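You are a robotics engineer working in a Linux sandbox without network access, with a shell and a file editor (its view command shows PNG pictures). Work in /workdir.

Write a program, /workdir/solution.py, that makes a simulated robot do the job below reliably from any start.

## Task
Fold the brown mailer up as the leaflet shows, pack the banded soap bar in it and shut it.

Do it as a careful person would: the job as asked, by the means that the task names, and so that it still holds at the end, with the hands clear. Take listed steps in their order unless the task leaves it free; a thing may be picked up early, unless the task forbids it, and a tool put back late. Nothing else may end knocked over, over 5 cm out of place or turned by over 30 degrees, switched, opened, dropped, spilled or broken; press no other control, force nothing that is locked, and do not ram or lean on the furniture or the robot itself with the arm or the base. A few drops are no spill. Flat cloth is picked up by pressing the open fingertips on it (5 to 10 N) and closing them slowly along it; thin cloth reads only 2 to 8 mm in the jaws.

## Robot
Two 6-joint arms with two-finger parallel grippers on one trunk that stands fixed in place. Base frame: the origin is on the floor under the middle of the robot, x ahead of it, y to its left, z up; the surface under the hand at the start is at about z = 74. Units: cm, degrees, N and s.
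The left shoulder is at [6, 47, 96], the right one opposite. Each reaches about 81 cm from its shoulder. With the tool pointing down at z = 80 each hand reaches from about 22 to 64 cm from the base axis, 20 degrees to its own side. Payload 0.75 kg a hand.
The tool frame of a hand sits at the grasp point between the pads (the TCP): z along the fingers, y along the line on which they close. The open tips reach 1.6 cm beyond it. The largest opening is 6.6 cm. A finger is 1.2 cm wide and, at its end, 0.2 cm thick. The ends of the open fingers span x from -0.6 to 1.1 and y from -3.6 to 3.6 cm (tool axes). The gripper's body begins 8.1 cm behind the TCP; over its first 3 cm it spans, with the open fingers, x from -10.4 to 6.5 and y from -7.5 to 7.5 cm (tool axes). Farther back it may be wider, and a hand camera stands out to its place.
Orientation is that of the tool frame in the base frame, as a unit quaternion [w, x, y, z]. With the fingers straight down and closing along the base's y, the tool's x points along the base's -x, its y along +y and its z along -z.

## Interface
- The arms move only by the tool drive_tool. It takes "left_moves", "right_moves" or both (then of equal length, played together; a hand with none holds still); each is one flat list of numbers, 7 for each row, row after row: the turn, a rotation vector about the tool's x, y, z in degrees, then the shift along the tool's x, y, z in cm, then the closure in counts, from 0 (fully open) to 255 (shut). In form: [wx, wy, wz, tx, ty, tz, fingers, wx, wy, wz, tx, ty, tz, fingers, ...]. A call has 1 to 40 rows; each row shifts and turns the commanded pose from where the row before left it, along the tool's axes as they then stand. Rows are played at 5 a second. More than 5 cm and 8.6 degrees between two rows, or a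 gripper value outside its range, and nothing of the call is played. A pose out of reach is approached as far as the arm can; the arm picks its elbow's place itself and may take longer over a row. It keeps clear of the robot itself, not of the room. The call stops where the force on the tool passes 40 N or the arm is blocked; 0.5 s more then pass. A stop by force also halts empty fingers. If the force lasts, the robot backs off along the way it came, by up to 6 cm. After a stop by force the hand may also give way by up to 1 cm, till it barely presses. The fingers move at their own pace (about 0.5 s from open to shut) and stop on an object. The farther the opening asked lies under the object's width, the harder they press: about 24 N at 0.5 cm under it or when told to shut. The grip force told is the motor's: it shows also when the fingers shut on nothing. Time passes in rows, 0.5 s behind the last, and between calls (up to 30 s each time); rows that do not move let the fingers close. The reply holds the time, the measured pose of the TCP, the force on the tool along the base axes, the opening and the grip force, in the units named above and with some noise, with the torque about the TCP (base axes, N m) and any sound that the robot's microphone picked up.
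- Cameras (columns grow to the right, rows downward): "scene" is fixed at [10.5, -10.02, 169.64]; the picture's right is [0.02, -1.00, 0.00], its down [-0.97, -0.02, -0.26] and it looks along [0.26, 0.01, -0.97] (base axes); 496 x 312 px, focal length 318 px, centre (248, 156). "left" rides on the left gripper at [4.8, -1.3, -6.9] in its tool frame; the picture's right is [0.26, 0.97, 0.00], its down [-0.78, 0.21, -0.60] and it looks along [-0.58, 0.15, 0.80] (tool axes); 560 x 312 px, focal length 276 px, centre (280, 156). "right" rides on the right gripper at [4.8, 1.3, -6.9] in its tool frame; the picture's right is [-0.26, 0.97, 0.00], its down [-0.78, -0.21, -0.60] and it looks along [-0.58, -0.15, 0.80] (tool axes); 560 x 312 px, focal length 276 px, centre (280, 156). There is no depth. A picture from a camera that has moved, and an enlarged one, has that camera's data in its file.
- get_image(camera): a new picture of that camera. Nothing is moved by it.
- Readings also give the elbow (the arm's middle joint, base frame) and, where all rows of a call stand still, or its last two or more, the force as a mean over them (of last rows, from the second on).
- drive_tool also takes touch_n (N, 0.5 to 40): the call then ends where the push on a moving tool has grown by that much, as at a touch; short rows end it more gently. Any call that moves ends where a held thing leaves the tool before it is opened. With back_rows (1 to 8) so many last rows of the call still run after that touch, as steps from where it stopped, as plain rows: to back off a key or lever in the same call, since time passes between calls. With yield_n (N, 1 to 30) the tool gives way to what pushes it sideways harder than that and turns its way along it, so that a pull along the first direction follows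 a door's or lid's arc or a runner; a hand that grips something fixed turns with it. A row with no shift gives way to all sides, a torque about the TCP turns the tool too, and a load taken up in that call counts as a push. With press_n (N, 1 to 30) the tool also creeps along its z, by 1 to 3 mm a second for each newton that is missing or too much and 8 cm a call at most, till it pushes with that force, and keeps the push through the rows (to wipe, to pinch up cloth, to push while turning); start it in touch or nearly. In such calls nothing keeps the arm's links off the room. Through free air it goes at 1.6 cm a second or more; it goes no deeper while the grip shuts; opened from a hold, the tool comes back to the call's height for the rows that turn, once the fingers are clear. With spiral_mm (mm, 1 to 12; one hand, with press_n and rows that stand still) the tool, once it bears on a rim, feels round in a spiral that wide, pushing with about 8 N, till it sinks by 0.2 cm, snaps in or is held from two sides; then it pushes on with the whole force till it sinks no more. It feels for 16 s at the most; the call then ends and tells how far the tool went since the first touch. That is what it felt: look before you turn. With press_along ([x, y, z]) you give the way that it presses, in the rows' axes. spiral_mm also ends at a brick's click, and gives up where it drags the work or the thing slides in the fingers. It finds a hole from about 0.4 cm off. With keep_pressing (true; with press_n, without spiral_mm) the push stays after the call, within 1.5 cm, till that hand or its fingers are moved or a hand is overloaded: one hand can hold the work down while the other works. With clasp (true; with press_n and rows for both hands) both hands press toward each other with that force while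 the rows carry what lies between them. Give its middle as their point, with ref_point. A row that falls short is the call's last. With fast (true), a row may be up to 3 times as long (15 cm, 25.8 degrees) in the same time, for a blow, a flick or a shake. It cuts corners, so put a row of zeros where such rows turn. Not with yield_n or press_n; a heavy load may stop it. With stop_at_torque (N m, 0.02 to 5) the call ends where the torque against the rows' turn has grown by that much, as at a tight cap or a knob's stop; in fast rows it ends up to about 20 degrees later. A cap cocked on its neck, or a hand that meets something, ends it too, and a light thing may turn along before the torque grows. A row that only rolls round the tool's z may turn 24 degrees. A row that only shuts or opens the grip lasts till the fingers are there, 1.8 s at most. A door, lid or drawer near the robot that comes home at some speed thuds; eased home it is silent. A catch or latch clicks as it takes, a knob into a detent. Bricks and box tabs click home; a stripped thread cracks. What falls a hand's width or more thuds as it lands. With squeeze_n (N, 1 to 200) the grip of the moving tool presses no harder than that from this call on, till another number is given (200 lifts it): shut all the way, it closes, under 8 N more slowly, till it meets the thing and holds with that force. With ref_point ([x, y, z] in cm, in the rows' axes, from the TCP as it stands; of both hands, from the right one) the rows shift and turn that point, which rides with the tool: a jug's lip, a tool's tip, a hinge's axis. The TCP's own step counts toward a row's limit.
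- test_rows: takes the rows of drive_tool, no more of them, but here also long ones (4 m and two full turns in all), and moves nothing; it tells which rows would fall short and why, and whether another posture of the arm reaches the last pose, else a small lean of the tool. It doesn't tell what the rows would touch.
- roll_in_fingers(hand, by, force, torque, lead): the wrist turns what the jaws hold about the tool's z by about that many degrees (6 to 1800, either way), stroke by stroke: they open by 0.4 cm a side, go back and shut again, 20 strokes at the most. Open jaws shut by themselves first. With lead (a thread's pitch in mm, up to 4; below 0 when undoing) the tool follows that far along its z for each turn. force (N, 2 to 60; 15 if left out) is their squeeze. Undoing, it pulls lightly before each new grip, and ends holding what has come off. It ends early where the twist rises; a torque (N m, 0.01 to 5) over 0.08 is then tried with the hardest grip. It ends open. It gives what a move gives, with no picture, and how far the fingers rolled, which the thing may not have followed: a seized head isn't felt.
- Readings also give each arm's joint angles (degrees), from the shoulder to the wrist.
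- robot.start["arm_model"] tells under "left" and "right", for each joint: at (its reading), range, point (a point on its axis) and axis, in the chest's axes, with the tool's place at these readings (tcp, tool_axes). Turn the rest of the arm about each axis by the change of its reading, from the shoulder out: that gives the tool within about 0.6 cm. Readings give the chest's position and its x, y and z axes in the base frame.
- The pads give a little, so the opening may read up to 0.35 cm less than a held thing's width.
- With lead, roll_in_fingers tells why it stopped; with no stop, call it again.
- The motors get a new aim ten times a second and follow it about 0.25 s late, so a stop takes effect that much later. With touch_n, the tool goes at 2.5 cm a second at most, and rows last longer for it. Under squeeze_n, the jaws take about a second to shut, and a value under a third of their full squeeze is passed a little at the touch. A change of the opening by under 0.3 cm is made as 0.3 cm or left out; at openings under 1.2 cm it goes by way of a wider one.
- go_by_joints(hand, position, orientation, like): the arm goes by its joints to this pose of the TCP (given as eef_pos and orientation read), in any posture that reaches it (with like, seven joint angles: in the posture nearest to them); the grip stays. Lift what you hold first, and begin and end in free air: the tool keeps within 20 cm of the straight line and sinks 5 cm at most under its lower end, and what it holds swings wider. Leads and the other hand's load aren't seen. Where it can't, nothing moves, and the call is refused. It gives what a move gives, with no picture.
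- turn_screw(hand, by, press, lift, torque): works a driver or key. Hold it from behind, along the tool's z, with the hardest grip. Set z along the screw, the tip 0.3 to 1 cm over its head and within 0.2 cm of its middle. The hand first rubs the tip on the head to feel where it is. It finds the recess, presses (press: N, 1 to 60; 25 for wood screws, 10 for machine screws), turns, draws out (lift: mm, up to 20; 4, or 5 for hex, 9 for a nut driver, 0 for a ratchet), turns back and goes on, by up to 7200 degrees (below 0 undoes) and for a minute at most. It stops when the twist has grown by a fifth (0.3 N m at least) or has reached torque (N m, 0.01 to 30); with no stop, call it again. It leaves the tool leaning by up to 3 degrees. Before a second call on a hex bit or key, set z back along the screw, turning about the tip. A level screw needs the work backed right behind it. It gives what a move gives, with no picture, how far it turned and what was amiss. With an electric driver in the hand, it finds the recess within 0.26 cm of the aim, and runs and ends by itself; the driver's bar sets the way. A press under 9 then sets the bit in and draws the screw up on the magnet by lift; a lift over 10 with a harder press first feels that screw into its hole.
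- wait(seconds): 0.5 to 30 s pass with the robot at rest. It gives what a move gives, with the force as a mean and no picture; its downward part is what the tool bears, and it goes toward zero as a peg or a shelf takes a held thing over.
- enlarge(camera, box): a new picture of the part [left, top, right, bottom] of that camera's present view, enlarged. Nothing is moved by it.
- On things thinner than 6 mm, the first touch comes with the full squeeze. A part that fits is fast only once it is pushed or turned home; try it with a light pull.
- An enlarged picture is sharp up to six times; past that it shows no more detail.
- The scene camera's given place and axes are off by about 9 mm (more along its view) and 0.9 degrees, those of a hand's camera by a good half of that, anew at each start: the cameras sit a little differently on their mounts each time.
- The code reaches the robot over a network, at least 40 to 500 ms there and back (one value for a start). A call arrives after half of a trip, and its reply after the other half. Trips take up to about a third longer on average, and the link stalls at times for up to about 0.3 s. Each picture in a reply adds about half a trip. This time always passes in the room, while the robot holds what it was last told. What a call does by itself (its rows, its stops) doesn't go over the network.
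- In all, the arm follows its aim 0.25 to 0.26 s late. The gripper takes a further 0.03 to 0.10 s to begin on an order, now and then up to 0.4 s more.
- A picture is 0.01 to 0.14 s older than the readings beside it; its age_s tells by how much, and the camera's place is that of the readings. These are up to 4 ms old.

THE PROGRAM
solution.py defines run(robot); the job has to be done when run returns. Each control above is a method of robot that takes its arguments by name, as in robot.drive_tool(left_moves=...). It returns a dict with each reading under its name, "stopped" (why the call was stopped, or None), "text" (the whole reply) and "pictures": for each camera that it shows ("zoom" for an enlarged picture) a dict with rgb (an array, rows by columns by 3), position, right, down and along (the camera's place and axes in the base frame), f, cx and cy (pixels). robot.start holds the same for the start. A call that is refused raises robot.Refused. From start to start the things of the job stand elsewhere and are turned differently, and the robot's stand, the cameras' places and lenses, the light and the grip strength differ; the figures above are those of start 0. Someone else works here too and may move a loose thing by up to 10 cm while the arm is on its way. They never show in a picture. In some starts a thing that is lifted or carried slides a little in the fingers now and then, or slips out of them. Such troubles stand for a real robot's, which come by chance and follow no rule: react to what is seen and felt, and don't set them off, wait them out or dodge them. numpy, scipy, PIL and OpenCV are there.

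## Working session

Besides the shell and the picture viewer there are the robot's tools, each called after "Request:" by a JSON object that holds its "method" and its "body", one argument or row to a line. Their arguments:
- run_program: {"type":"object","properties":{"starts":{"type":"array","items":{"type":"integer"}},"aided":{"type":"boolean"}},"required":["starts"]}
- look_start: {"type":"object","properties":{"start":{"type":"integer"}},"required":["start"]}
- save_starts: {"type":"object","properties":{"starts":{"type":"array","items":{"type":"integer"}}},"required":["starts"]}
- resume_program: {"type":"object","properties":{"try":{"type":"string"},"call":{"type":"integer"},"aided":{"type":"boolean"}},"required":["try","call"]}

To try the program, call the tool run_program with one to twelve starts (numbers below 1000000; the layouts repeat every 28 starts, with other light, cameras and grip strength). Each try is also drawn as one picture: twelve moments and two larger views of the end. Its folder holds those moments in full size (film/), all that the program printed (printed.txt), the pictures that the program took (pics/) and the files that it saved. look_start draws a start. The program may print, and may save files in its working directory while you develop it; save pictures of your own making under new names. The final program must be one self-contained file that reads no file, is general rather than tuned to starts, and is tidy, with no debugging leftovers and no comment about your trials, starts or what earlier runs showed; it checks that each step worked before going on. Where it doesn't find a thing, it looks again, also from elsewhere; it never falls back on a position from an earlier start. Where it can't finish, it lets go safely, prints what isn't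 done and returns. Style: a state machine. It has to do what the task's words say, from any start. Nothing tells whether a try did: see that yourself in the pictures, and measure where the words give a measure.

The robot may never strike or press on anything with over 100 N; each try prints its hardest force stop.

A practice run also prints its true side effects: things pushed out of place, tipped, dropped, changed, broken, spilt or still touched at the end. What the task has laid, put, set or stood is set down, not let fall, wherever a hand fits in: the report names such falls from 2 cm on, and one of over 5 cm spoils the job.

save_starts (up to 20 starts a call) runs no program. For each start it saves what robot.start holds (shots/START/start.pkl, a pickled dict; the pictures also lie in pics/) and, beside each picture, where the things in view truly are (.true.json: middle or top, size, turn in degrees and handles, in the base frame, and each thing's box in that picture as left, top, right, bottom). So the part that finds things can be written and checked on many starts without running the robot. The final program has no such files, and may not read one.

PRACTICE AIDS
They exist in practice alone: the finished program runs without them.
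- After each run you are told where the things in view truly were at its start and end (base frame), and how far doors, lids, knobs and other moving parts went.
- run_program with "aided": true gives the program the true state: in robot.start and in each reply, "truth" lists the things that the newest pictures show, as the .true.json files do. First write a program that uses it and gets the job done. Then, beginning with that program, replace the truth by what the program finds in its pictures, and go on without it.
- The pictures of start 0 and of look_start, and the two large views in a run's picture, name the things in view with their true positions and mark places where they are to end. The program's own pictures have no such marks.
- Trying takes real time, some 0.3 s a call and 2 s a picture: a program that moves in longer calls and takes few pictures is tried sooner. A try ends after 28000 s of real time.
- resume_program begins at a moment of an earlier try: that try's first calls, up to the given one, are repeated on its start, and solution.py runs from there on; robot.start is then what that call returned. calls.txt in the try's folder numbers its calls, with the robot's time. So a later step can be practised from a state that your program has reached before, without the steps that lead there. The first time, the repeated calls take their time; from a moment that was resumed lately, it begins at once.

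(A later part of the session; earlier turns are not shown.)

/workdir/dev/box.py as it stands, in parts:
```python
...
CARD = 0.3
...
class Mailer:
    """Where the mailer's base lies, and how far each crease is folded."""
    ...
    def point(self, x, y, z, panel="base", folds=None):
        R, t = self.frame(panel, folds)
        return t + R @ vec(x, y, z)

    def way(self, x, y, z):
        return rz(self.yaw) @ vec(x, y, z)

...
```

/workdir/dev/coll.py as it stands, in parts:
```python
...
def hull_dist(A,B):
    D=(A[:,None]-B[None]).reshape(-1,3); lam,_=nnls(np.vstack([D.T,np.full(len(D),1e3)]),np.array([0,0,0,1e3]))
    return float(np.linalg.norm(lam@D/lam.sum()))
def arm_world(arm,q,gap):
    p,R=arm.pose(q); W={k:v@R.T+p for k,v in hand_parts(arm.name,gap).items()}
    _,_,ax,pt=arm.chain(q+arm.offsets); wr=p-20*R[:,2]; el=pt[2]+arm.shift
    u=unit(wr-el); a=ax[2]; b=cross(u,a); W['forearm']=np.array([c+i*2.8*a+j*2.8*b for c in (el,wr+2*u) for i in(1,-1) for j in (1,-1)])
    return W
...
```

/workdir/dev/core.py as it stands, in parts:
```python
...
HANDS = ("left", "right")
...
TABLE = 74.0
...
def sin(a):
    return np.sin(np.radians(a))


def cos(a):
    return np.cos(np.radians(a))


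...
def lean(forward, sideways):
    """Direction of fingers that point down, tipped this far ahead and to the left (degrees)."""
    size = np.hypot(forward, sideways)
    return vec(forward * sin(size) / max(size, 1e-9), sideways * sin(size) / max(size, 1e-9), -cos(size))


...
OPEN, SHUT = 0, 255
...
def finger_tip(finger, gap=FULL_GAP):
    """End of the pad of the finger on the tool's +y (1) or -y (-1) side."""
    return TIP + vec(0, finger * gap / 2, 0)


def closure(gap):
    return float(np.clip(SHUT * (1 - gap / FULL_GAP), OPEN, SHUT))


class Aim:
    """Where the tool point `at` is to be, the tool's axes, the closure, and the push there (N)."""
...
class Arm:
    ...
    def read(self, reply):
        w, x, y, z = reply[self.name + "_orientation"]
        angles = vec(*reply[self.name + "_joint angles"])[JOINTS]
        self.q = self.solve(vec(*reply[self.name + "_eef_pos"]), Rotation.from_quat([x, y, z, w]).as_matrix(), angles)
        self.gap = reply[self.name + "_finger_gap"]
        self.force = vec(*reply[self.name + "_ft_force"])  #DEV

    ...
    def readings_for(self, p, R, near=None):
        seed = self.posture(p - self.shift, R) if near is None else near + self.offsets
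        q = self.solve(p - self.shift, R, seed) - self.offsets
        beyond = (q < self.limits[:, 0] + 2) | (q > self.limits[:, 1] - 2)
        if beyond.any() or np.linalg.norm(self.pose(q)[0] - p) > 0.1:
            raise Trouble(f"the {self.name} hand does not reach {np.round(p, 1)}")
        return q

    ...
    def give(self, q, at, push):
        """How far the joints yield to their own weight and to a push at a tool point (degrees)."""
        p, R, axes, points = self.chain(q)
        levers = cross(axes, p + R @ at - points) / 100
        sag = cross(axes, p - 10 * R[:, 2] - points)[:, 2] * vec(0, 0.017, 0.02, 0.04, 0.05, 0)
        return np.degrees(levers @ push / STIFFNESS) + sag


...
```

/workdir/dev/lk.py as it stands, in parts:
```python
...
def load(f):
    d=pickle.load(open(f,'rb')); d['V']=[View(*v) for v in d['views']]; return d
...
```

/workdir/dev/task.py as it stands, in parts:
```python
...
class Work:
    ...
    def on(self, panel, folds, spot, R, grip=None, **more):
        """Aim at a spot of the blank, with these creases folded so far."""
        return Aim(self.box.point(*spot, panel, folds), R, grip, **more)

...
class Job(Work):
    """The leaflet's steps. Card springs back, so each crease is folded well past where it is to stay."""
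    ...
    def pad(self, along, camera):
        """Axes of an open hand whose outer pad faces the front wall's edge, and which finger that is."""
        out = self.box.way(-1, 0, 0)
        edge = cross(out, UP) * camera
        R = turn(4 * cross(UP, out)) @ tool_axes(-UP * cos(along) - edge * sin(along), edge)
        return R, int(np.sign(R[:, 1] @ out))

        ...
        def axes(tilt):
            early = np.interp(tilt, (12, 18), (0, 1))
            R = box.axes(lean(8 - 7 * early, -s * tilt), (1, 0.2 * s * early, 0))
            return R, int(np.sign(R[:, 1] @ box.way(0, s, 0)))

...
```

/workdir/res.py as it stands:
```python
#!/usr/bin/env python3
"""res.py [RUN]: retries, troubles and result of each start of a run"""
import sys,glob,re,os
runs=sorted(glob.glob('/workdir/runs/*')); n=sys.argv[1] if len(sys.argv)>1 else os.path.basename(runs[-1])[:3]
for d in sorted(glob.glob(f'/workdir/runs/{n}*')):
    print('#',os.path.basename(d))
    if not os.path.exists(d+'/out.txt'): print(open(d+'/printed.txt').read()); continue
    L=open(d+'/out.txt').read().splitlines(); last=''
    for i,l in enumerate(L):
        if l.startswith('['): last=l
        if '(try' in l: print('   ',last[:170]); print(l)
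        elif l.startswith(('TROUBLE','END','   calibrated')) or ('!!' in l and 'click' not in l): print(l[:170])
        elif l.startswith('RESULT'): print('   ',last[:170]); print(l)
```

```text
truly, at the end (base frame, cm): brown mailer middle [32.3, -2.3, 74.1], turned -90.0 degrees; guest soap middle [32.8, -37.0, 76.7], turned -92.0 degrees; guest soap middle [26.8, -37.0, 76.7], turned -87.0 degrees; guest soap middle [38.8, -37.0, 76.7], turned -88.0 degrees; guest soap middle [44.8, -37.0, 76.7], turned -93.0 degrees; brown mailer right wall top middle [32.3, -10.8, 79.7], turned to 80.9 degrees (shut 90.0, open 0.0); brown mailer right outer wall middle [32.3, -11.1, 76.9], turned to 89.6 degrees (shut 90.0, open 0.0); brown mailer right inner wall middle [32.3, -10.4, 77.1], turned to 98.3 degrees (shut 90.0, open 0.0); brown mailer right lid wing middle [32.3, -9.9, 77.4], turned to 93.4 degrees (shut 90.0, open 0.0); brown mailer left wall top middle [32.3, 6.2, 79.7], turned to 85.9 degrees (shut 90.0, open 0.0); brown mailer left outer wall middle [32.3, 6.6, 76.9], turned to 89.5 degrees (shut 90.0, open 0.0); brown mailer left inner wall middle [32.3, 5.8, 77.0], turned to 93.3 degrees (shut 90.0, open 0.0); brown mailer lid middle [32.3, -2.3, 79.4], turned to 91.3 degrees (shut 90.0, open 0.0); brown mailer tuck flap middle [27.4, -2.3, 76.8], turned to 88.2 degrees (shut 90.0, open 0.0); brown mailer front wall middle [27.1, -2.3, 76.9], turned to 89.1 degrees (shut 90.0, open 0.0); washcloth middle [34.1, -57.7, 76.0], its own corners [[35.4, -57.5, 74.5], [42.8, -65.9, 74.5], [22.0, -57.0, 74.5], [34.5, -43.8, 74.6]], 40% lying open
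truly, parts that move: brown mailer left outer wall turns from 90 (shut) to 0 (open) degrees: -0 at the start, -0 to 90.5 on the way, 89.5 at the end; brown mailer left wall top turns from 90 (shut) to 0 (open) degrees: -0 at the start, -0 to 98 on the way, 85.9 at the end; brown mailer left front ear turns from 90 (shut) to 0 (open) degrees: -0 at the start, -10.6 to 148.9 on the way, 89.4 at the end; brown mailer left back ear turns from 90 (shut) to 0 (open) degrees: 0 at the start, -37.3 to 135 on the way, 89.4 at the end; brown mailer left inner wall turns from 90 (shut) to 0 (open) degrees: -0 at the start, -0 to 110.5 on the way, 93.3 at the end; brown mailer front wall turns from 90 (shut) to 0 (open) degrees: 0 at the start, 0 to 139.8 on the way, 89.1 at the end; brown mailer back wall turns from 90 (shut) to 0 (open) degrees: -0 at the start, -0 to 150.5 on the way, 91.3 at the end; brown mailer left lid wing turns from 90 (shut) to 0 (open) degrees: 0 at the start, -0.1 to 161.1 on the way, 91 at the end
   sizes [0.19 0.06 0.05 0.17 0.11 0.07 0.06 0.12 0.14 0.03 0.07 0.14 0.13 0.15 0.09 0.48 0.24 0.12 0.19 0.11]
   sizes [0.19 0.06 0.05 0.16 0.11 0.07 0.06 0.13 0.14 0.02 0.08 0.14 0.1  0.1  0.05 0.28 0.11 0.17 0.13]

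start 26: the program ran to its end; ended at 1395 s after 702 calls; force stops 0; side effects: none; picture: runs/106_start26/film.png
truly, at the start (base frame, cm): brown mailer middle [40.0, 1.1, 74.1], turned -122.0 degrees; banded soap bar middle [35.3, -25.8, 75.5], turned 11.0 degrees; brown mailer inside top [40.3, 0.9, 74.3], turned -122.0 degrees; brown mailer front wall middle [33.3, 5.4, 74.1], turned to 0.0 degrees (shut 90.0, open 0.0); brown mailer left front ear middle [39.2, 14.4, 74.1], turned to -0.0 degrees (shut 90.0, open 0.0); brown mailer left outer wall middle [46.2, 10.9, 74.1], turned to -0.0 degrees (shut 90.0, open 0.0); brown mailer right front ear middle [27.7, -3.7, 74.1], turned to -0.0 degrees (shut 90.0, open 0.0); brown mailer left wall top middle [47.9, 13.5, 74.1], turned to -0.0 degrees (shut 90.0, open 0.0); brown mailer right outer wall middle [33.8, -8.6, 74.1], turned to -0.0 degrees (shut 90.0, open 0.0); brown mailer back wall middle [46.7, -3.1, 74.1], turned to -0.0 degrees (shut 90.0, open 0.0); brown mailer left inner wall middle [49.5, 16.1, 74.1], turned to -0.0 degrees (shut 90.0, open 0.0); brown mailer left back ear middle [52.3, 6.0, 74.1], turned to 0.0 degrees (shut 90.0, open 0.0); brown mailer right wall top middle [32.1, -11.2, 74.1], turned to -0.0 degrees (shut 90.0, open 0.0); brown mailer right inner wall middle [30.5, -13.8, 74.1], turned to -0.0 degrees (shut 90.0, open 0.0); brown mailer right back ear middle [40.8, -12.1, 74.1], turned to 0.0 degrees (shut 90.0, open 0.0); brown mailer lid middle [53.2, -7.3, 74.1], turned to -0.0 degrees (shut 90.0, open 0.0)
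truly, at the end (base frame, cm): brown mailer middle [32.1, -2.4, 74.1], turned -93.0 degrees; guest soap middle [32.8, -37.0, 76.7], turned -92.0 degrees; guest soap middle [26.8, -37.0, 76.7], turned -87.0 degrees; guest soap middle [38.8, -37.0, 76.7], turned -88.0 degrees; guest soap middle [44.8, -37.0, 76.7], turned -93.0 degrees; brown mailer right wall top middle [31.6, -10.9, 79.7], turned to 80.9 degrees (shut 90.0, open 0.0); brown mailer right outer wall middle [31.6, -11.2, 76.9], turned to 89.6 degrees (shut 90.0, open 0.0); brown mailer right inner wall middle [31.6, -10.5, 77.1], turned to 98.3 degrees (shut 90.0, open 0.0); brown mailer left wall top middle [32.6, 6.1, 79.6], turned to 94.8 degrees (shut 90.0, open 0.0); brown mailer left outer wall middle [32.6, 6.5, 76.9], turned to 89.5 degrees (shut 90.0, open 0.0); brown mailer left inner wall middle [32.5, 5.7, 76.9], turned to 84.5 degrees (shut 90.0, open 0.0); brown mailer lid middle [32.1, -2.4, 79.4], turned to 91.4 degrees (shut 90.0, open 0.0); brown mailer back wall middle [37.2, -2.7, 76.9], turned to 91.3 degrees (shut 90.0, open 0.0); brown mailer tuck flap middle [27.2, -2.1, 76.8], turned to 88.1 degrees (shut 90.0, open 0.0); brown mailer front wall middle [26.9, -2.1, 76.9], turned to 89.2 degrees (shut 90.0, open 0.0); washcloth middle [34.1, -57.7, 76.0], its own corners [[35.4, -57.5, 74.5], [42.8, -65.9, 74.5], [22.0, -57.0, 74.5], [34.5, -43.8, 74.6]], 40% lying open
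truly, parts that move: brown mailer front wall turns from 90 (shut) to 0 (open) degrees: 0 at the start, 0 to 140.4 on the way, 89.2 at the end; brown mailer left front ear turns from 90 (shut) to 0 (open) degrees: -0 at the start, -11.8 to 149.3 on the way, 89.4 at the end; brown mailer left outer wall turns from 90 (shut) to 0 (open) degrees: -0 at the start, -0 to 90.5 on the way, 89.5 at the end; brown mailer right front ear turns from 90 (shut) to 0 (open) degrees: -0 at the start, -11.8 to 148.2 on the way, 89.4 at the end; brown mailer left wall top turns from 90 (shut) to 0 (open) degrees: -0 at the start, -0 to 97.4 on the way, 94.8 at the end; brown mailer right outer wall turns from 90 (shut) to 0 (open) degrees: -0 at the start, -0.1 to 90.5 on the way, 89.6 at the end; brown mailer back wall turns from 90 (shut) to 0 (open) degrees: -0 at the start, -0 to 148.2 on the way, 91.3 at the end; brown mailer left inner wall turns from 90 (shut) to 0 (open) degrees: -0 at the start, -0 to 111.2 on the way, 84.5 at the end
   sizes [0.14 0.11 0.08 0.11 0.05 0.03 0.06 0.04 0.12 0.04 0.22 0.05 0.06 0.16 0.05 0.1  0.16 0.24 0.15]
```

```bash
cd /workdir; ./res.py
```

```text
# 106_start11
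   calibrated [ 35.36  -3.86 -30.12] [11, 11]
    [3] look 192s [36.6 -2.4  9.3] fit 0.97  | off [ 0.  -0.   0.4]  
== 1 lift the front wall (try 1)
TROUBLE roll the left wall in the left wall is not between the fingers
    [13] look 760s [35.6 -3.2 11.1] fit 0.85 back=92 front=78 Lbe=76 Lfe=66 Li=27 Lo=49 Lt=25 Rbe=81 Rfe=95 | off [0.1 0.1 0.2]  lid-7 Lfe-20 Lt+19 Li+26 Rfe+12
== 8 roll the left wall in (try 1)
TROUBLE roll the left wall in the left wall is not between the fingers
    [15] look 842s [37.6 -5.3  9.5] fit 0.88 back=88 front=79 Lbe=74 Lfe=64 Li=29 Lo=19 Lt=38 Rbe=81 Rfe=95 | off [0.1 0.1 0.6]  lid-7 Lfe-10 Lt-36 Li+40 Rfe+13
== 8 roll the left wall in (try 2)
TROUBLE roll the left wall in the left tab did not click
    [18] look 978s [37.5 -4.6  8.8] fit 0.89 back=87 front=79 Lbe=73 Lfe=60 Li=41 Lo=19 Lt=40 Rbe=82 Rfe=96 | off [ 0.1  0.1 -0.1]  lid-7 Lfe-8 Lt-46 Li+53 Rfe+13
== 8 roll the left wall in (try 3)
TROUBLE roll the left wall in the left tab did not click
    [21] look 1118s [34.8 -2.4 11.6] fit 0.87 back=90 front=78 Lbe=89 Lfe=85 Li=59 Lo=44 Lt=48 Rbe=79 Rfe=95 | off [ 0.   0.  -0.3]  lid-7 Lbe+8 Lt+22 Li-17 Rfe+12
== 8 roll the left wall in (try 4)
    [32] look 1713s [32.8 -6.3 -2.8] fit 0.77 back=89 front=89 Lw=98 lid=103 Rw=97 tuck=85 | off [0.1 0.1 0.3]  lid+12
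RESULT 19 1717s
# 106_start12
   calibrated [ 32.23   1.4  -20.54] [8, 10]
    [3] look 165s [36.2  1.3  7.8] fit 0.99  | off [0.  0.1 0.3]  
== 1 lift the front wall (try 1)
   !! 199.3 {'stopped': 'stopped in row 9 (left hand): the arm was blocked (hand on the other arm); the commanded pose is now the measured one', 'stopped in row 9 (left h
TROUBLE lift the front wall it found no way there; nothing moved
    [5] look 218s [37.4  1.8  8.3] fit 0.99  | off [ 0.1 -0.  -0.2]  
== 1 lift the front wall (try 2)
    [7] look 296s [36.9  0.9 11.4] fit 0.99  | off [ 0.1  0.  -0.1]  
== 1 lift the front wall (try 3)
    [9] look 366s [37.   0.8 14.2] fit 0.99  | off [ 0.1  0.  -0.3]  
== 1 lift the front wall (try 4)
    [29] look 1446s [32.4 -2.1 -0.1] fit 0.83 back=89 front=89 Lw=93 lid=103 Rw=97 tuck=90 | off [ 0.  -0.1  0.4]  Lt-14
RESULT 19 1448s
# 106_start18
   calibrated [33.39 -6.79 -6.93] [11, 9]
    [3] look 172s [35.7 -3.3  9.7] fit 0.99 front=14 | off [ 0.1 -0.1 -0.4]  
== 1 lift the front wall (try 1)
    [21] look 1160s [ 29.4  -4.5 -25.1] fit 0.87 back=89 front=89 Lw=104 lid=6 Rw=97 tuck=70 | off [-0.   0.1 -0.2]  Lw+11 Lt-14
== 17 bring the lid forward (try 1)
    [23] look 1218s [ 29.7  -4.8 -15.8] fit 0.84 back=89 front=89 Lw=105 lid=9 Rw=95 tuck=69 | off [0.  0.  0.2]  Lw+11 Lt-14
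== 17 bring the lid forward (try 2)
   !! 1338.3 {'stopped': 'stopped in row 10 (right hand): the held thing left the tool; the commanded pose is now the measured one', 'stopped in row 10 (right hand)': 'th
    [27] look 1363s [31.3 -5.6 -3.7] fit 0.86 back=89 front=89 Lw=98 lid=100 Rw=97 tuck=90 | off [ 0.1  0.  -0.8]  lid+9
RESULT 19 1366s
# 106_start19
   calibrated [ 31.71  -3.43 -18.5 ] [11, 9]
    [3] look 206s [35.6 -2.7  7.5] fit 0.97 front=15 | off [ 0.2 -0.1 -0. ]  
== 1 lift the front wall (try 1)
   !! 870.0 {'stopped': 'stopped in row 4 (right hand): the held thing left the tool; the commanded pose is now the measured one', 'stopped in row 4 (right hand)': 'the h
   !! 1335.4 {'stopped': 'stopped in row 10 (right hand): the held thing left the tool; the commanded pose is now the measured one', 'stopped in row 10 (right hand)': 'th
    [22] look 1364s [32.4 -6.  -0.2] fit 0.80 back=89 front=89 Lw=93 lid=90 Rw=100 tuck=90 | off [0.1 0.1 0.3]  Rw+5
RESULT 19 1368s
# 106_start20
   calibrated [34.35  4.04 29.62] [11, 11]
    [22] look 1266s [31.8  0.4 -2.6] fit 0.89 back=89 front=89 Lw=95 lid=105 Rw=102 tuck=90 | off [ 0.  -0.  -0.2]  Lt-14 Li+15
RESULT 19 1270s
# 106_start21
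   calibrated [37.55 -2.83 -2.43] [11, 8]
    [3] look 169s [36.5  0.5  9. ] fit 0.99 front=5 | off [0.2 0.  0.4]  
== 1 lift the front wall (try 1)
    [24] look 1215s [25.1 -1.4 -6.6] fit 0.74 back=89 front=89 Lw=92 Rw=91 tuck=109 | off [-0.3 -0.1  0.8]  tuck+29 Lt-14 Li+14 Rw+17
== 17 bring the lid forward (try 1)
    [29] look 1333s [ 28.1  -1.8 -25.9] fit 0.85 back=89 front=89 Lw=85 lid=14 Rw=94 tuck=95 | off [ 0.1 -0.2  1.5]  tuck+15 Lw-7 Lt-14 Li+15 Rw+17
== 18 shut the lid (try 1)
TROUBLE shut the lid the mailer does not stay where it is put
    [35] look 1435s [30.7 -1.  -9.8] fit 0.88 back=89 front=89 Lw=87 lid=13 Rw=91 tuck=96 | off [ 0.  -0.   0.6]  tuck+17 Lw-5 Lt-13 Li+14 Rw+14
== 18 shut the lid (try 2)
   !! 1487.4 {'stopped': 'stopped in row 4 (right hand): the held thing left the tool; the commanded pose is now the measured one', 'stopped in row 4 (right hand)': 'the 
    [37] look 1518s [25.6 -2.2  2.6] fit 0.66 back=89 front=89 Lw=92 Rw=95 tuck=128 | off [-0.1 -0.2  1. ]  Lt-14 Rw+21 Rt-14 Ri+14
== 17 bring the lid forward (try 2)
TROUBLE bring the lid forward the left hand does not reach [24.1  9.5 82.6]
    [40] look 1544s [25.4 -2.2  2.5] fit 0.71 back=89 front=89 Lw=92 Rw=90 tuck=124 | off [-0.4 -0.2  1. ]  tuck+42 Lt-14 Li+14 Rw+16 Rt-14 Ri+14
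== 17 bring the lid forward (try 3)
TROUBLE bring the lid forward the left hand does not reach [23.9  9.5 82.6]
    [43] look 1574s [25.4 -2.3  2.7] fit 0.70 back=89 front=89 Lw=93 Rw=85 tuck=121 | off [-0.4 -0.2  1.2]  tuck+38 Lt-14 Li+14 Rw+11 Rt-14 Ri+14
== 17 bring the lid forward (try 4)
TROUBLE bring the lid forward the left hand does not reach [23.8 10.6 83.5]
    [46] look 1604s [25.4 -2.2  2.5] fit 0.73 back=89 front=89 Lw=93 Rw=80 tuck=119 | off [-0.4 -0.2  0.9]  tuck+37 Lt-14 Li+14 Rw+6 Rt-14 Ri+14
== 17 bring the lid forward (try 5)
TROUBLE bring the lid forward the left hand does not reach [23.8  9.5 82.6]
    [49] look 1633s [25.4 -2.2  2.5] fit 0.72 back=89 front=89 Lw=94 Rw=75 tuck=118 | off [-0.4 -0.2  0.9]  tuck+35 Lt-14 Li+14 Rt-14 Ri+14
== 17 bring the lid forward (try 6)
TROUBLE bring the lid forward the left hand does not reach [23.9  9.5 82.6]
    [52] look 1663s [25.3 -2.2  2.5] fit 0.72 back=89 front=89 Lw=94 Rw=70 tuck=116 | off [-0.4 -0.2  1. ]  tuck+34 Lt-14 Li+14 Rt-14 Ri+14
RESULT 17 1663s
# 106_start22
   calibrated [31.17 -4.09 -0.02] [11, 11]
   !! 598.9 {'stopped': 'stopped in row 4 (left hand): the held thing left the tool; the commanded pose is now the measured one', 'stopped in row 4 (left hand)': 'the hel
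   !! 1121.3 {'stopped': 'stopped in row 10 (right hand): the held thing left the tool; the commanded pose is now the measured one', 'stopped in row 10 (right hand)': 'th
    [21] look 1147s [32.4 -1.3  0.7] fit 0.82 back=89 front=89 Lw=100 lid=90 Rw=98 tuck=90 | off [ 0.1 -0.  -1.3]  Lt-14
RESULT 19 1150s
# 106_start23
   calibrated [34.45  1.51 -9.74] [11, 9]
    [21] look 1199s [32.  -1.6 -3.7] fit 0.87 back=89 front=89 Lw=96 lid=90 Rw=99 tuck=87 | off [-0.  -0.1  0.1]  Lt-14 Li+15
RESULT 19 1202s
# 106_start24
   calibrated [ 36.24  -1.37 -26.29] [11, 10]
    [4] look 207s [36.8 -1.7  6.6] fit 0.97  | off [ 0.1 -0.1 -0.1]  
== 1 lift the front wall (try 1)
    [6] look 284s [36.8 -2.5  8.1] fit 0.96  | off [ 0.  -0.1 -0.6]  
== 1 lift the front wall (try 2)
    [8] look 358s [37.  -2.6 11.7] fit 0.98  | off [ 0.1 -0.1  0. ]  
== 1 lift the front wall (try 3)
   !! 380.2 {'stopped': 'stopped in row 3 (left hand): the force on the tool passed its limit at 40 N (the readings are from after the stop); the commanded pose is now th
TROUBLE lift the front wall stopped in row 3 (left hand): the force on the tool passed its limit at 40 N (the readings are from after the stop); the commanded pose is now
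    [10] look 398s [35.5 -4.  11.7] fit 0.98  | off [ 0.1 -0.2 -0. ]  
== 1 lift the front wall (try 4)
    [11] look 450s [36.5 -3.8 13.5] fit 0.98  | off [ 0.1 -0.2 -0.2]  
== 1 lift the front wall (try 5)
    [13] look 523s [37.  -3.2 13.2] fit 0.98  | off [ 0.1 -0.1 -0.5]  
== 1 lift the front wall (try 6)
   !! 577.0 {'stopped': 'stopped in row 13 (right hand): the force on the tool passed its limit at 40 N (the readings are from after the stop); the commanded pose is now 
TROUBLE lift the front wall stopped in row 13 (right hand): the force on the tool passed its limit at 40 N (the readings are from after the stop); the commanded pose is n
    [16] look 598s [36.9 -3.  10.5] fit 0.99  | off [ 0.1 -0.1 -0.2]  
RESULT 1 598s
# 106_start25
   calibrated [35.19  3.61 11.35] [10, 9]
    [3] look 202s [35.9  1.8 10. ] fit 0.99  | off [-0.   0.1 -0.4]  
== 1 lift the front wall (try 1)
    [4] look 248s [36.9  1.8 13.6] fit 0.99 front=11 | off [0.1 0.1 0.2]  
== 1 lift the front wall (try 2)
    [25] look 1417s [32.5 -1.7  0.5] fit 0.84 back=89 front=89 Lw=96 lid=90 Rw=95 tuck=87 | off [-0.   0.   0.1]  Li+6
RESULT 19 1421s
# 106_start26
   calibrated [ 40.32   1.59 -31.73] [11, 8]
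    [4] look 213s [36.9  1.7 11.1] fit 0.96  | off [ 0.1 -0.1  0.8]  
== 1 lift the front wall (try 1)
    [6] look 292s [37.1  1.1 14.6] fit 0.97 front=12 | off [ 0.1 -0.   0.3]  
== 1 lift the front wall (try 2)
    [27] look 1392s [32.4 -2.1 -2.8] fit 0.78 back=89 front=89 Lw=103 lid=98 Rw=110 tuck=90 | off [-0.  -0.2 -0. ]  Lt-14 Li+14 Rw+16
RESULT 19 1395s
# 106_start7
   calibrated [26.51 -5.27 -1.81] [10, 9]
    [3] look 204s [34.8 -3.   9. ] fit 0.97 front=15 | off [ 0.  -0.1 -0.2]  
== 1 lift the front wall (try 1)
   !! 1400.3 {'stopped': 'stopped in row 7 (right hand): the force on the tool passed its limit at 40 N (the readings are from after the stop); the commanded pose is now 
TROUBLE shut the lid stopped in row 7 (right hand): the force on the tool passed its limit at 40 N (the readings are from after the stop); the commanded pose is now the m
    [24] look 1421s [32.2 -5.5 -0.1] fit 0.89 back=89 front=89 Lw=100 lid=93 Rw=97 tuck=83 | off [-0.1 -0.1 -0.3]  lid+23 tuck-19 Lt-14
RESULT 19 1426s
```

```bash
cd /workdir; echo; sed -n '/^== 16/,$p' runs/106_start7/out.txt | cut -c1-230 | head -24; echo; sed -n '/^== 14/,/^== 18 shut the lid (try 1)/p' runs/106_start21/out.txt | cut -c1-230 | head -40; echo; sed -n '/^== 17/,/^== 18/p' runs/106_start18/out.txt | cut -c1-230 | head -24
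```

```text
== 16 fold the left wing 
   confirm [-0.01  0.05 -0.12] 0.93
  . crimped l miss [0.3 0.2 0. ] F [ 8 -4 -5] gap 1.06
[20] look 1279s [33.5 -6.2  1.1] fit 0.96 back=89 front=89 Lw=98 lid=-42 Rw=95 tuck=68 | off [-0.  -0.1 -0.1]  
== 17 bring the lid forward 
   confirm [ 0.02 -0.03 -0.14] 0.94
[21] look 1314s [32.3 -5.8  0.2] fit 0.98 back=89 front=89 Lw=98 lid=-41 Rw=95 tuck=68 | off [ 0.  -0.1 -0. ]  
   confirm [-0.    0.07 -0.  ] 0.94
  . lowered r miss [ 0.3 -0.2  0. ] F [2 2 2] gap 0.0 l miss [-0.  -0.1 -0.1] F [ 4 -4  8] gap 5.1
[22] look 1362s [32.2 -5.6  0.5] fit 0.93 back=89 front=89 Lw=100 lid=25 Rw=97 tuck=65 | off [-0.  -0.  -0.7]  Lt-13
== 18 shut the lid 
   confirm [0.05 0.04 0.02] 0.92
  . tucked r miss [-0.2 -0.1 -0.3] F [-2  1 -1] gap 3.49
  . 74 r miss [ 1.4 -0.2  0.6] F [7 2 4] gap 6.59 q [ 57  25 102  18  36 -43] dq [-1.4 -0.3 -0.4 -0.4 -0.5 -1. ] l miss [-0.  -0.1 -0.1] F [ 1 -3 10] gap 5.1
   !! 1400.3 {'stopped': 'stopped in row 7 (right hand): the force on the tool passed its limit at 40 N (the readings are from after the stop); the commanded pose is now the measured one', 'stopped in row 7 (right hand)': 'the for
TROUBLE shut the lid stopped in row 7 (right hand): the force on the tool passed its limit at 40 N (the readings are from after the stop); the commanded pose is now the measured one
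  .23 trouble  | [ 0.1  0.2 -0.3]  back=90 front=89 Lbe=89 Lfe=89 Li=84 Lo=89 Lt=95 Lw=125 lid=70 Rw=93 tuck=101
[24] look 1421s [32.2 -5.5 -0.1] fit 0.89 back=89 front=89 Lw=100 lid=93 Rw=97 tuck=83 | off [-0.1 -0.1 -0.3]  lid+23 tuck-19 Lt-14
RESULT 19 1426s

== 14 turn the wings in 
   confirm [-0.09  0.04  0.02] 0.91
  . twisted l miss [ 0.2 -0.1  0.2] F [-5  9 -1] gap 0.2
  . twisted r miss [0.  0.2 0.2] F [0 1 0] gap 0.2
[18] look 1003s [32.8 -1.9 -0.8] fit 0.95 back=89 front=89 Lw=60 lid=-40 Rw=56 tuck=68 | off [0.2 0.  0.6]  Lw+6
== 15 fold the right wing 
   confirm [-0.06  0.08 -0.02] 0.94
  . crimped r miss [ 0.3 -0.3 -0.3] F [ 6  2 -5] gap 0.99
[19] look 1042s [33.2 -1.6 -1. ] fit 0.95 back=89 front=89 Lw=59 lid=-39 Rw=99 tuck=67 | off [ 0.1 -0.   0.4]  Rw+5
== 16 fold the left wing 
   confirm [-0.02 -0.15 -0.15] 0.92
  . crimped l miss [ 0.4  0.4 -0.2] F [-1  2 -2] gap 0.93
[20] look 1089s [33.7 -1.9 -2.3] fit 0.97 back=89 front=89 Lw=96 lid=-39 Rw=98 tuck=68 | off [ 0.2 -0.   0.2]  
== 17 bring the lid forward 
   confirm [-0.05  0.05 -0.08] 0.95
[21] look 1117s [32.7 -2.   0. ] fit 0.94 back=89 front=89 Lw=96 lid=-39 Rw=98 tuck=67 | off [0.1 0.  0.4]  
   confirm [-0.04  0.06 -0.02] 0.92
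  . lowered r miss [ 0.5 -0.3 -0. ] F [6 3 0] gap 0.0 l miss [-0.8 -0.3 -0.3] F [ 1 -4  9] gap 5.1
[22] look 1156s [31.1 -1.9 -7.1] fit 0.87 back=89 front=89 Lw=99 lid=14 Rw=98 tuck=61 | off [ 0.1 -0.1  0.3]  tuck-5 Lw+7 Lt-14 Li+14 Rw+5
== 18 shut the lid 
   confirm [ 0.03  0.06 -0.07] 0.83
  . tucked r miss [ 3.1 -1.3  1. ] F [8 3 6] gap 3.77 q [ 68  27 100 -42  33  14] dq [-3.5 -0.9  0.  -1.1 -0.2 -0.2]
  . 74 r miss [ 4.  -1.6  1.1] F [11 -2 10] gap 6.61 q [ 60  28  96   7  37 -27] dq [-4.3 -1.   0.  -1.4 -0.8 -1.2] l miss [-1.  -0.2 -0.3] F [ 0  0 11] gap 5.13 q [  38   38  119  107   61 -158] dq [ 0.9 -0.3 -0.4 -2.9 -1.2  0.8]
  . pressed r miss [ 2.2 -0.5  1.6] F [ 8  3 21] gap 6.61 q [ 61  30  95  16  38 -33] dq [-2.  -1.7  0.  -1.4 -0.4 -0.7]
[23] look 1210s [25.6 -1.4 -6.7] fit 0.58 back=89 front=89 Lw=99 lid=89 Rw=98 tuck=77 | off [ 0.2 -0.   0.7]  Lw+7 Lt-14 Rw+24
[24] look 1215s [25.1 -1.4 -6.6] fit 0.74 back=89 front=89 Lw=92 Rw=91 tuck=109 | off [-0.3 -0.1  0.8]  tuck+29 Lt-14 Li+14 Rw+17
== 17 bring the lid forward (try 1)
   confirm [ 0.21  0.19 -1.43] 0.63
[25] look 1243s [ 26.1  -1.2 -10.4] fit 0.66 back=89 front=89 Lw=90 Rw=89 tuck=94 | off [-0.3 -0.   0. ]  tuck+14 Lt-14 Li+15 Rw+14
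   confirm [-0.04  0.    0.8 ] 0.61
[26] look 1268s [ 26.2  -1.1 -10.7] fit 0.60 back=89 front=89 Lw=96 Rw=88 tuck=94 | off [-0.4  0.   0.7]  tuck+14 Lt-14 Li+15 Rw+14
[27] look 1271s [ 26.1  -1.2 -10.5] fit 0.77 back=89 front=89 Lw=90 Rw=83 tuck=101 | off [-0.4 -0.   0.9]  tuck+22 Lt-14 Li+15 Rw+8
   confirm [ 0.3   0.22 -1.24] 0.59
[28] look 1296s [31.5 -1.5 -4.2] fit 0.65 back=89 front=89 Lw=91 Rw=94 tuck=103 | off [-0.2  0.   0.2]  tuck+24 Lt-13 Li+14 Rw+19
   confirm [ 0.16  0.15 -0.03] 0.59
  . lowered r miss [ 0.7 -0.4 -0.1] F [4 2 0] gap 0.0 l miss [-0.5 -0.  -0.4] F [-1  0 11] gap 5.1
[29] look 1333s [ 28.1  -1.8 -25.9] fit 0.85 back=89 front=89 Lw=85 lid=14 Rw=94 tuck=95 | off [ 0.1 -0.2  1.5]  tuck+15 Lw-7 Lt-14 Li+15 Rw+17
== 18 shut the lid (try 1)

== 17 bring the lid forward 
   confirm [ 0.05 -0.02 -0.01] 0.95
  . lowered r miss [ 0.3 -0.5 -0.1] F [7 3 0] gap 0.0 l miss [-1.3 -0.5 -0.4] F [ 1 -3 11] gap 5.32 q [  44   40  116  118   54 -158] dq [ 1.4 -0.1 -0.4 -2.5 -1.2 -1.1]
[21] look 1160s [ 29.4  -4.5 -25.1] fit 0.87 back=89 front=89 Lw=104 lid=6 Rw=97 tuck=70 | off [-0.   0.1 -0.2]  Lw+11 Lt-14
== 17 bring the lid forward (try 1)
   confirm [-0.04 -0.    0.36] 0.83
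[22] look 1183s [32.3 -5.1 -4. ] fit 0.91 back=89 front=89 Lw=100 lid=5 Rw=97 tuck=63 | off [-0.   0.  -0.1]  Lw+6 Lt-13
   confirm [ 0.02  0.04 -0.07] 0.91
  . lowered r miss [ 0.2 -0.1  0.1] F [2 0 0] gap 0.0 l miss [-1.3 -0.6 -0.3] F [ 1 -5 10] gap 5.24 q [  43   39  116  114   56 -156] dq [ 1.5 -0.2 -0.4 -2.2 -1.1 -0.3]
[23] look 1218s [ 29.7  -4.8 -15.8] fit 0.84 back=89 front=89 Lw=105 lid=9 Rw=95 tuck=69 | off [0.  0.  0.2]  Lw+11 Lt-14
== 17 bring the lid forward (try 2)
   confirm [ 0.03 -0.05 -0.1 ] 0.83
[24] look 1243s [31.5 -5.5 -4.5] fit 0.89 back=89 front=89 Lw=100 lid=8 Rw=97 tuck=65 | off [-0.   0.  -0.6]  Lw+6 Lt-13
   confirm [-0.01 -0.   -0.12] 0.89
  . lowered r miss [ 0.6 -0.4  0. ] F [2 0 0] gap 0.0 l miss [-0.6 -0.3 -0.3] F [ 4 -5  8] gap 5.24
[25] look 1277s [30.2 -5.3 -9.4] fit 0.87 back=89 front=89 Lw=100 lid=15 Rw=94 tuck=64 | off [-0.   0.  -0.5]  Lw+7 Lt-14
== 18 shut the lid 
```

```bash
cd /workdir; for r in 102 106; do for d in runs/${r}_*; do echo -n "$(basename $d): "; grep -E "^\[|pried|^== [12] " $d/out.txt | awk '/^== 2/{exit} /pried/{p=1; s=$0; sub(/.*pried /,"",s); sub(/\|.*/,"",s); printf "\n      %s",s; next} /^\[/{if(p){s=$0; sub(/.*s \[/,"[",s); sub(/\|.*/,"",s); printf " -> %s",s; p=0}}'; echo; done; done | cut -c1-200
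```

```text
102_start0: 
      r miss [ 3.8 -1.4 -0.1] F [ 6 10 -2] gap 4.97 l miss [-1.1  0.2  0.3] F [ 4  7 25] gap 0.0  -> [36.3  0.7 12.8] fit 0.98 front=12 
      r miss [ 3.  -1.4 -0.4] F [-5 -7 -4] gap 5.08 l miss [-1.7 -0.2  0.4] F [ 0  8 24] gap 0.0  -> [36.7  0.  17.8] fit 0.96 front=39 
102_start10: 
      r miss [ 4.  -1.7 -0.1] F [ 1  2 -2] gap 5.0 l miss [-1.1 -0.1  0.4] F [ 7  3 22] gap 0.0  -> [36.7  2.8 13.8] fit 0.99 front=11 
      r miss [ 3.  -1.7 -0.8] F [-2 -1 -6] gap 5.0 l miss [-1.9 -0.4  0.3] F [10 -1 22] gap 0.0  -> [35.9  1.8 16.6] fit 0.99 front=40 
102_start11: 
102_start12: 
102_start13: 
      r miss [ 0.5 -0.4 -0.4] F [-14 -10   1] gap 5.18 l miss [-1.3  0.   0.4] F [ 6  4 24] gap 0.0  -> [37.   1.5 13.9] fit 0.98 front=13 
      r miss [ 2.8 -1.6 -0.5] F [ 0  4 -5] gap 5.0 l miss [-1.6 -0.2  0.4] F [ 2  5 23] gap 0.0  -> [35.7  0.6 14.1] fit 0.98 front=39 
102_start14: 
      r miss [ 4.2 -1.6  0.3] F [-2 -3 -3] gap 5.02 l miss [-1.6  0.1  0.4] F [-4 12 26] gap 0.0  -> [37.   1.   8.6] fit 0.99  
      r miss [ 3.9 -1.6 -0.1] F [ 1  1 -1] gap 4.99 l miss [-1.5 -0.2  0.4] F [ 9 -1 23] gap 0.0  -> [36.7  0.8 10.3] fit 0.99  
      r miss [ 1.  -0.5 -0.2] F [-4  8  0] gap 5.15 l miss [-1.6 -0.   0.4] F [ 5  5 23] gap 0.0  -> [37.6  1.2 13. ] fit 0.99 front=17 
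102_start15: 
      r miss [ 0.5 -0.4 -0.5] F [-8  4  0] gap 5.18 l miss [-0.8 -0.1  0.4] F [ 9  0 21] gap 0.0  -> [36.7  2.3 14.2] fit 0.93 front=15 
      r miss [ 3.3 -1.6 -0.8] F [-1  1 -8] gap 5.09 l miss [-1.5 -0.3  0.4] F [ 6  1 23] gap 0.0  -> [35.6  2.  16.9] fit 0.94 front=41 
102_start16: 
      r miss [-0.2 -0.1 -0.2] F [-16 -12   4] gap 5.22 l miss [-0.6  0.3  0.4] F [10  0 23] gap 0.0  -> [35.5  1.2 11.6] fit 0.99 front=14 
      r miss [ 3.  -1.5 -0.7] F [-2 -1 -4] gap 5.05 l miss [-1.5 -0.1  0.4] F [ 6  5 24] gap 0.0  -> [35.5  0.6 14.9] fit 0.99 front=40 
102_start17: 
      r miss [0.4 0.1 0.3] F [-13  -6   4] gap 5.18 l miss [-0.6  0.1  0.4] F [12  0 23] gap 0.0  -> [35.6  0.8 12. ] fit 0.97 front=22 
102_start2: 
      r miss [ 0.3 -0.4 -0.4] F [-14  -9   1] gap 5.22 l miss [-1.2 -0.1  0.4] F [ 5  5 21] gap 0.0  -> [36.4 -0.1 13.3] fit 0.99 front=13 
      r miss [ 2.7 -1.4 -0.6] F [-1  0 -5] gap 5.11 l miss [-1.3 -0.2  0.4] F [ 6  3 21] gap 0.0  -> [35.4 -0.1 14.7] fit 0.99 front=39 
102_start7: 
102_start9: 
      r miss [ 0.5 -0.1  0.2] F [-12  -4   7] gap 5.12 l miss [-0.9  0.2  0.3] F [ 2  7 21] gap 0.0  -> [36.2  0.9 12.8] fit 0.99 front=21 
106_start11: 
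      r miss [ 4.2 -1.7  0.1] F [ 1  0 -1] gap 4.95 l miss [-1.   0.6  0.3] F [ 2  7 27] gap 0.0 -> [36.6 -2.4  9.3] fit 0.97  
      r miss [ 0.5 -0.1  0.5] F [-8  2  5] gap 5.15 l miss [-0.5  0.3  0.3] F [16 -6 21] gap 0.0 -> [35.9 -3.1  9.4] fit 0.96 front=20 
106_start12: 
      r miss [-0.6 -1.  -2.5] F [-17 -13  -9] gap 5.06 l miss [-0.8  0.3  0.3] F [16 -6 25] gap 0.0 -> [36.2  1.3  7.8] fit 0.99  
      r miss [ 4.  -1.7 -0.3] F [ 0  2 -2] gap 5.06 l miss [-1.4  0.1  0.3] F [ 9  1 28] gap 0.0 -> [36.9  0.9 11.4] fit 0.99  
      r miss [ 3.8 -1.9 -0.4] F [ 0  1 -1] gap 4.9 l miss [-1.4  0.1  0.3] F [ 7  3 24] gap 0.0 -> [37.   0.8 14.2] fit 0.99  
      r miss [ 1.8 -0.8 -0.6] F [-5  0 -1] gap 5.08 l miss [-0.9  0.2  0.3] F [13 -3 24] gap 0.0 -> [36.1  0.5 11.8] fit 0.99 front=27 
106_start18: 
      r miss [-0.1 -0.  -0.2] F [-13  -5   2] gap 5.21 l miss [-0.6  0.4  0.3] F [ 4  4 24] gap 0.0 -> [35.7 -3.3  9.7] fit 0.99 front=14 
      r miss [ 3.1 -1.5 -0.4] F [-1  1 -4] gap 5.1 l miss [-1.1  0.3  0.3] F [12 -3 25] gap 0.0 -> [36.  -3.4 11.5] fit 0.99 front=39 
106_start19: 
      r miss [-0.1 -0.1 -0.2] F [-15  -8   4] gap 5.22 l miss [-0.4  0.4  0.2] F [14 -5 23] gap 0.0 -> [35.6 -2.7  7.5] fit 0.97 front=15 
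      r miss [ 3.  -1.8 -1. ] F [ 2  7 -8] gap 5.09 l miss [-1.   0.3  0.2] F [11 -2 27] gap 0.0 -> [35.8 -3.   9.5] fit 0.97 front=39 
106_start20: 
      r miss [0.4 0.1 0.3] F [-11  -2   4] gap 5.13 l miss [-0.6  0.3  0.4] F [ 7  3 27] gap 0.0 -> [36.   2.2 13.4] fit 1.00 front=21 
106_start21: 
      r miss [ 4.  -1.7 -0.2] F [ 2  4 -3] gap 5.02 l miss [-0.7  0.5  0.3] F [11 -2 26] gap 0.0 -> [36.5  0.5  9. ] fit 0.99 front=5 
      r miss [ 2.8 -1.4 -0.3] F [-5 -5 -4] gap 5.08 l miss [-0.7  0.4  0.3] F [14 -5 26] gap 0.0 -> [35.4  1.1 10.2] fit 0.99 front=36 
106_start22: 
      r miss [0.4 0.1 0.6] F [-14  -8   6] gap 5.15 l miss [-0.6  0.3  0.4] F [ 5  2 27] gap 0.0 -> [35.5  1.1  8.5] fit 0.99 front=22 
106_start23: 
      r miss [0.3 0.1 0.5] F [-11  -1   4] gap 5.13 l miss [-0.6  0.4  0.3] F [13 -4 23] gap 0.0 -> [35.5  1.6  8.2] fit 0.98 front=20 
106_start24: 
      r miss [-0.6 -0.8 -1.8] F [-13   1 -11] gap 5.0 l miss [-0.4  1.   0.1] F [10  1 21] gap 0.0 -> [36.8 -1.7  6.6] fit 0.97  
      r miss [-0.8 -0.9 -1.9] F [-18 -11 -12] gap 5.02 l miss [-0.5  0.7  0.1] F [ 6  4 26] gap 0.0 -> [36.8 -2.5  8.1] fit 0.96  
      r miss [ 4.1 -1.8 -0.1] F [ 2  2 -3] gap 5.0 l miss [-0.7  0.7  0.1] F [ 3  7 26] gap 0.0 -> [37.  -2.6 11.7] fit 0.98  
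      r miss [-0.7 -1.1 -2.1] F [-14  -4 -15] gap 4.96 l miss [-0.6  0.7  0.1] F [16 -3 23] gap 0.0 -> [36.5 -3.8 13.5] fit 0.98  
      r miss [-0.7 -1.6 -2.6] F [-14  -8 -20] gap 5.0 l miss [-0.7  0.6  0.1] F [ 5  6 25] gap 0.0 -> [37.  -3.2 13.2] fit 0.98  
106_start25: 
      r miss [ 4.  -1.3  0.2] F [ 3  3 -2] gap 5.0 l miss [-0.5  0.7  0.2] F [10  0 27] gap 0.0 -> [35.9  1.8 10. ] fit 0.99  
      r miss [ 4.  -1.5  0.1] F [ 2  5 -1] gap 4.98 l miss [-0.5  0.6  0.2] F [10  1 27] gap 0.0 -> [36.9  1.8 13.6] fit 0.99 front=11 
      r miss [ 3.  -1.4 -0.5] F [-4 -6 -4] gap 5.1 l miss [-1.1  0.4  0.2] F [ 6  4 28] gap 0.0 -> [36.   1.3 14.3] fit 0.98 front=38 
106_start26: 
      r miss [ 4.  -1.7 -0.2] F [-4 -7 -4] gap 5.02 l miss [-1.1  0.4  0.2] F [ 7  0 26] gap 0.0 -> [36.9  1.7 11.1] fit 0.96  
      r miss [ 0.8 -0.7 -0.5] F [-9  0 -2] gap 5.15 l miss [-0.9  0.4  0.2] F [ 5  4 26] gap 0.0 -> [37.1  1.1 14.6] fit 0.97 front=12 
      r miss [ 3.1 -1.5 -0.5] F [ 2  8 -4] gap 5.06 l miss [-1.3  0.   0.2] F [ 1  6 24] gap 0.0 -> [35.9  0.5 16.8] fit 0.96 front=39 
106_start7: 
      r miss [-0.3 -0.  -0.2] F [-11   1   5] gap 5.21 l miss [-0.4  0.3  0.4] F [10  0 25] gap 0.0 -> [34.8 -3.   9. ] fit 0.97 front=15 
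      r miss [ 2.8 -1.  -0.2] F [-2  3 -3] gap 5.1 l miss [-0.6  0.4  0.4] F [15 -3 26] gap 0.0 -> [34.8 -3.1 10. ] fit 0.97 front=37 
```

```bash
cd /workdir; cat > /tmp/pry3.py <<'E'
import pickle
exec(''.join(open(f'/workdir/dev/{f}.py').read() for f in('core','box','see','task','coll')))
class Rob: start=pickle.load(open('/workdir/shots/5/start.pkl','rb'))
job=Job(Rob()); H=job.hands
def test(ln,roll,x=2.1,gap=5.0,cam=-1,y=-2.3,slip=0):
    job.box=box=Mailer(35.6,1.3,10); R,finger=job.pad(0,cam); out=[]
    for angle in(0,20,44):
        r=job.on('front',{'front':angle},(-10.6,y,0),R,closure(gap),at=finger_tip(finger,gap))
        l=Aim(box.point(x,y,CARD),box.axes(lean(*ln),(cos(roll),sin(roll),0)),SHUT)
        qs={h:H[h].readings_for(a.tcp,a.R) for h,a in(('left',l),('right',r))}
        if slip: qs['right']=qs['right']+H['right'].give(qs['right'],r.at,box.way(12,0,0))
        W={h:arm_world(H[h],qs[h],{'left':0,'right':gap}[h]) for h in HANDS}
        out.append(min((round(hull_dist(A,C),1),k[:3]+'/'+n[:3]) for k,A in W['left'].items() for n,C in W['right'].items()))
    return min(out),round(min(A[:,2].min() for k,A in W['left'].items() if 'finger' not in k)-TABLE,1)
for gap in (5.0,3.6):
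 for ln in((-20,-28),(-24,-27),(-25,-31),(-28,-22)):
  row=[]
  for roll in(-180,-160,-140,-120,-100,-80):
    try: a=test(ln,roll,gap=gap); b=test(ln,roll,gap=gap,slip=1); row.append(f'{a[0][0]} {a[0][1]} {b[0][0]} t{a[1]}')
    except Trouble: row.append('x')
  print(gap,ln,' | '.join(row))
E
python3 /tmp/pry3.py
```

```text
5.0 (-20, -28) 0.3 cam/rai 0.0 t3.4 | 0.8 cam/rai 0.0 t2.6 | 1.7 cam/rai 0.0 t1.9 | 2.4 rai/rai 0.0 t1.9 | 0.0 rai/fin 0.4 t2.2 | 0.0 rai/rai 0.0 t3.3
5.0 (-24, -27) 1.0 cam/rai 0.0 t3.1 | 1.3 cam/rai 0.0 t1.9 | 2.5 cam/rai 0.0 t1.4 | 2.4 rai/fin 0.8 t1.4 | 0.3 rai/rai 1.1 t2.1 | 0.4 rai/rai 0.0 t3.1
5.0 (-25, -31) 1.1 cam/rai 0.6 t2.3 | 1.5 cam/rai 0.0 t1.2 | 2.6 cam/rai 0.0 t0.4 | 3.1 rai/fin 1.0 t0.4 | 0.9 rai/fin 1.3 t1.1 | 0.8 rai/rai 0.1 t2.3
5.0 (-28, -22) 1.7 cam/rai 0.0 t2.6 | 2.1 cam/rai 0.0 t1.6 | 3.3 cam/rai 0.0 t1.6 | 1.8 rai/fin 1.4 t1.8 | 0.6 rai/rai 0.5 t2.8 | 0.8 rai/rai 0.0 t3.1
3.6 (-20, -28) 1.0 cam/rai 0.2 t3.4 | 1.4 cam/rai 0.0 t2.6 | 2.3 cam/rai 0.0 t1.9 | 2.7 rai/rai 0.7 t1.9 | 0.4 rai/rai 1.0 t2.2 | 0.3 rai/rai 0.0 t3.3
3.6 (-24, -27) 1.7 cam/rai 0.4 t3.1 | 2.0 cam/rai 0.0 t1.9 | 3.1 cam/rai 0.0 t1.4 | 2.8 rai/rai 1.6 t1.4 | 0.7 rai/rai 1.3 t2.1 | 1.0 rai/rai 0.0 t3.1
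3.6 (-25, -31) 1.8 cam/rai 1.0 t2.3 | 2.2 cam/rai 0.6 t1.2 | 3.3 cam/rai 0.6 t0.4 | 3.4 rai/rai 1.8 t0.4 | 1.2 rai/rai 1.9 t1.1 | 1.4 rai/rai 0.3 t2.3
3.6 (-28, -22) 2.4 cam/rai 0.2 t2.6 | 2.8 cam/rai 0.0 t1.6 | 3.9 cam/rai 0.6 t1.6 | 2.5 rai/rai 2.3 t1.8 | 1.2 rai/rai 0.7 t2.8 | 1.4 rai/rai 0.0 t3.1
```

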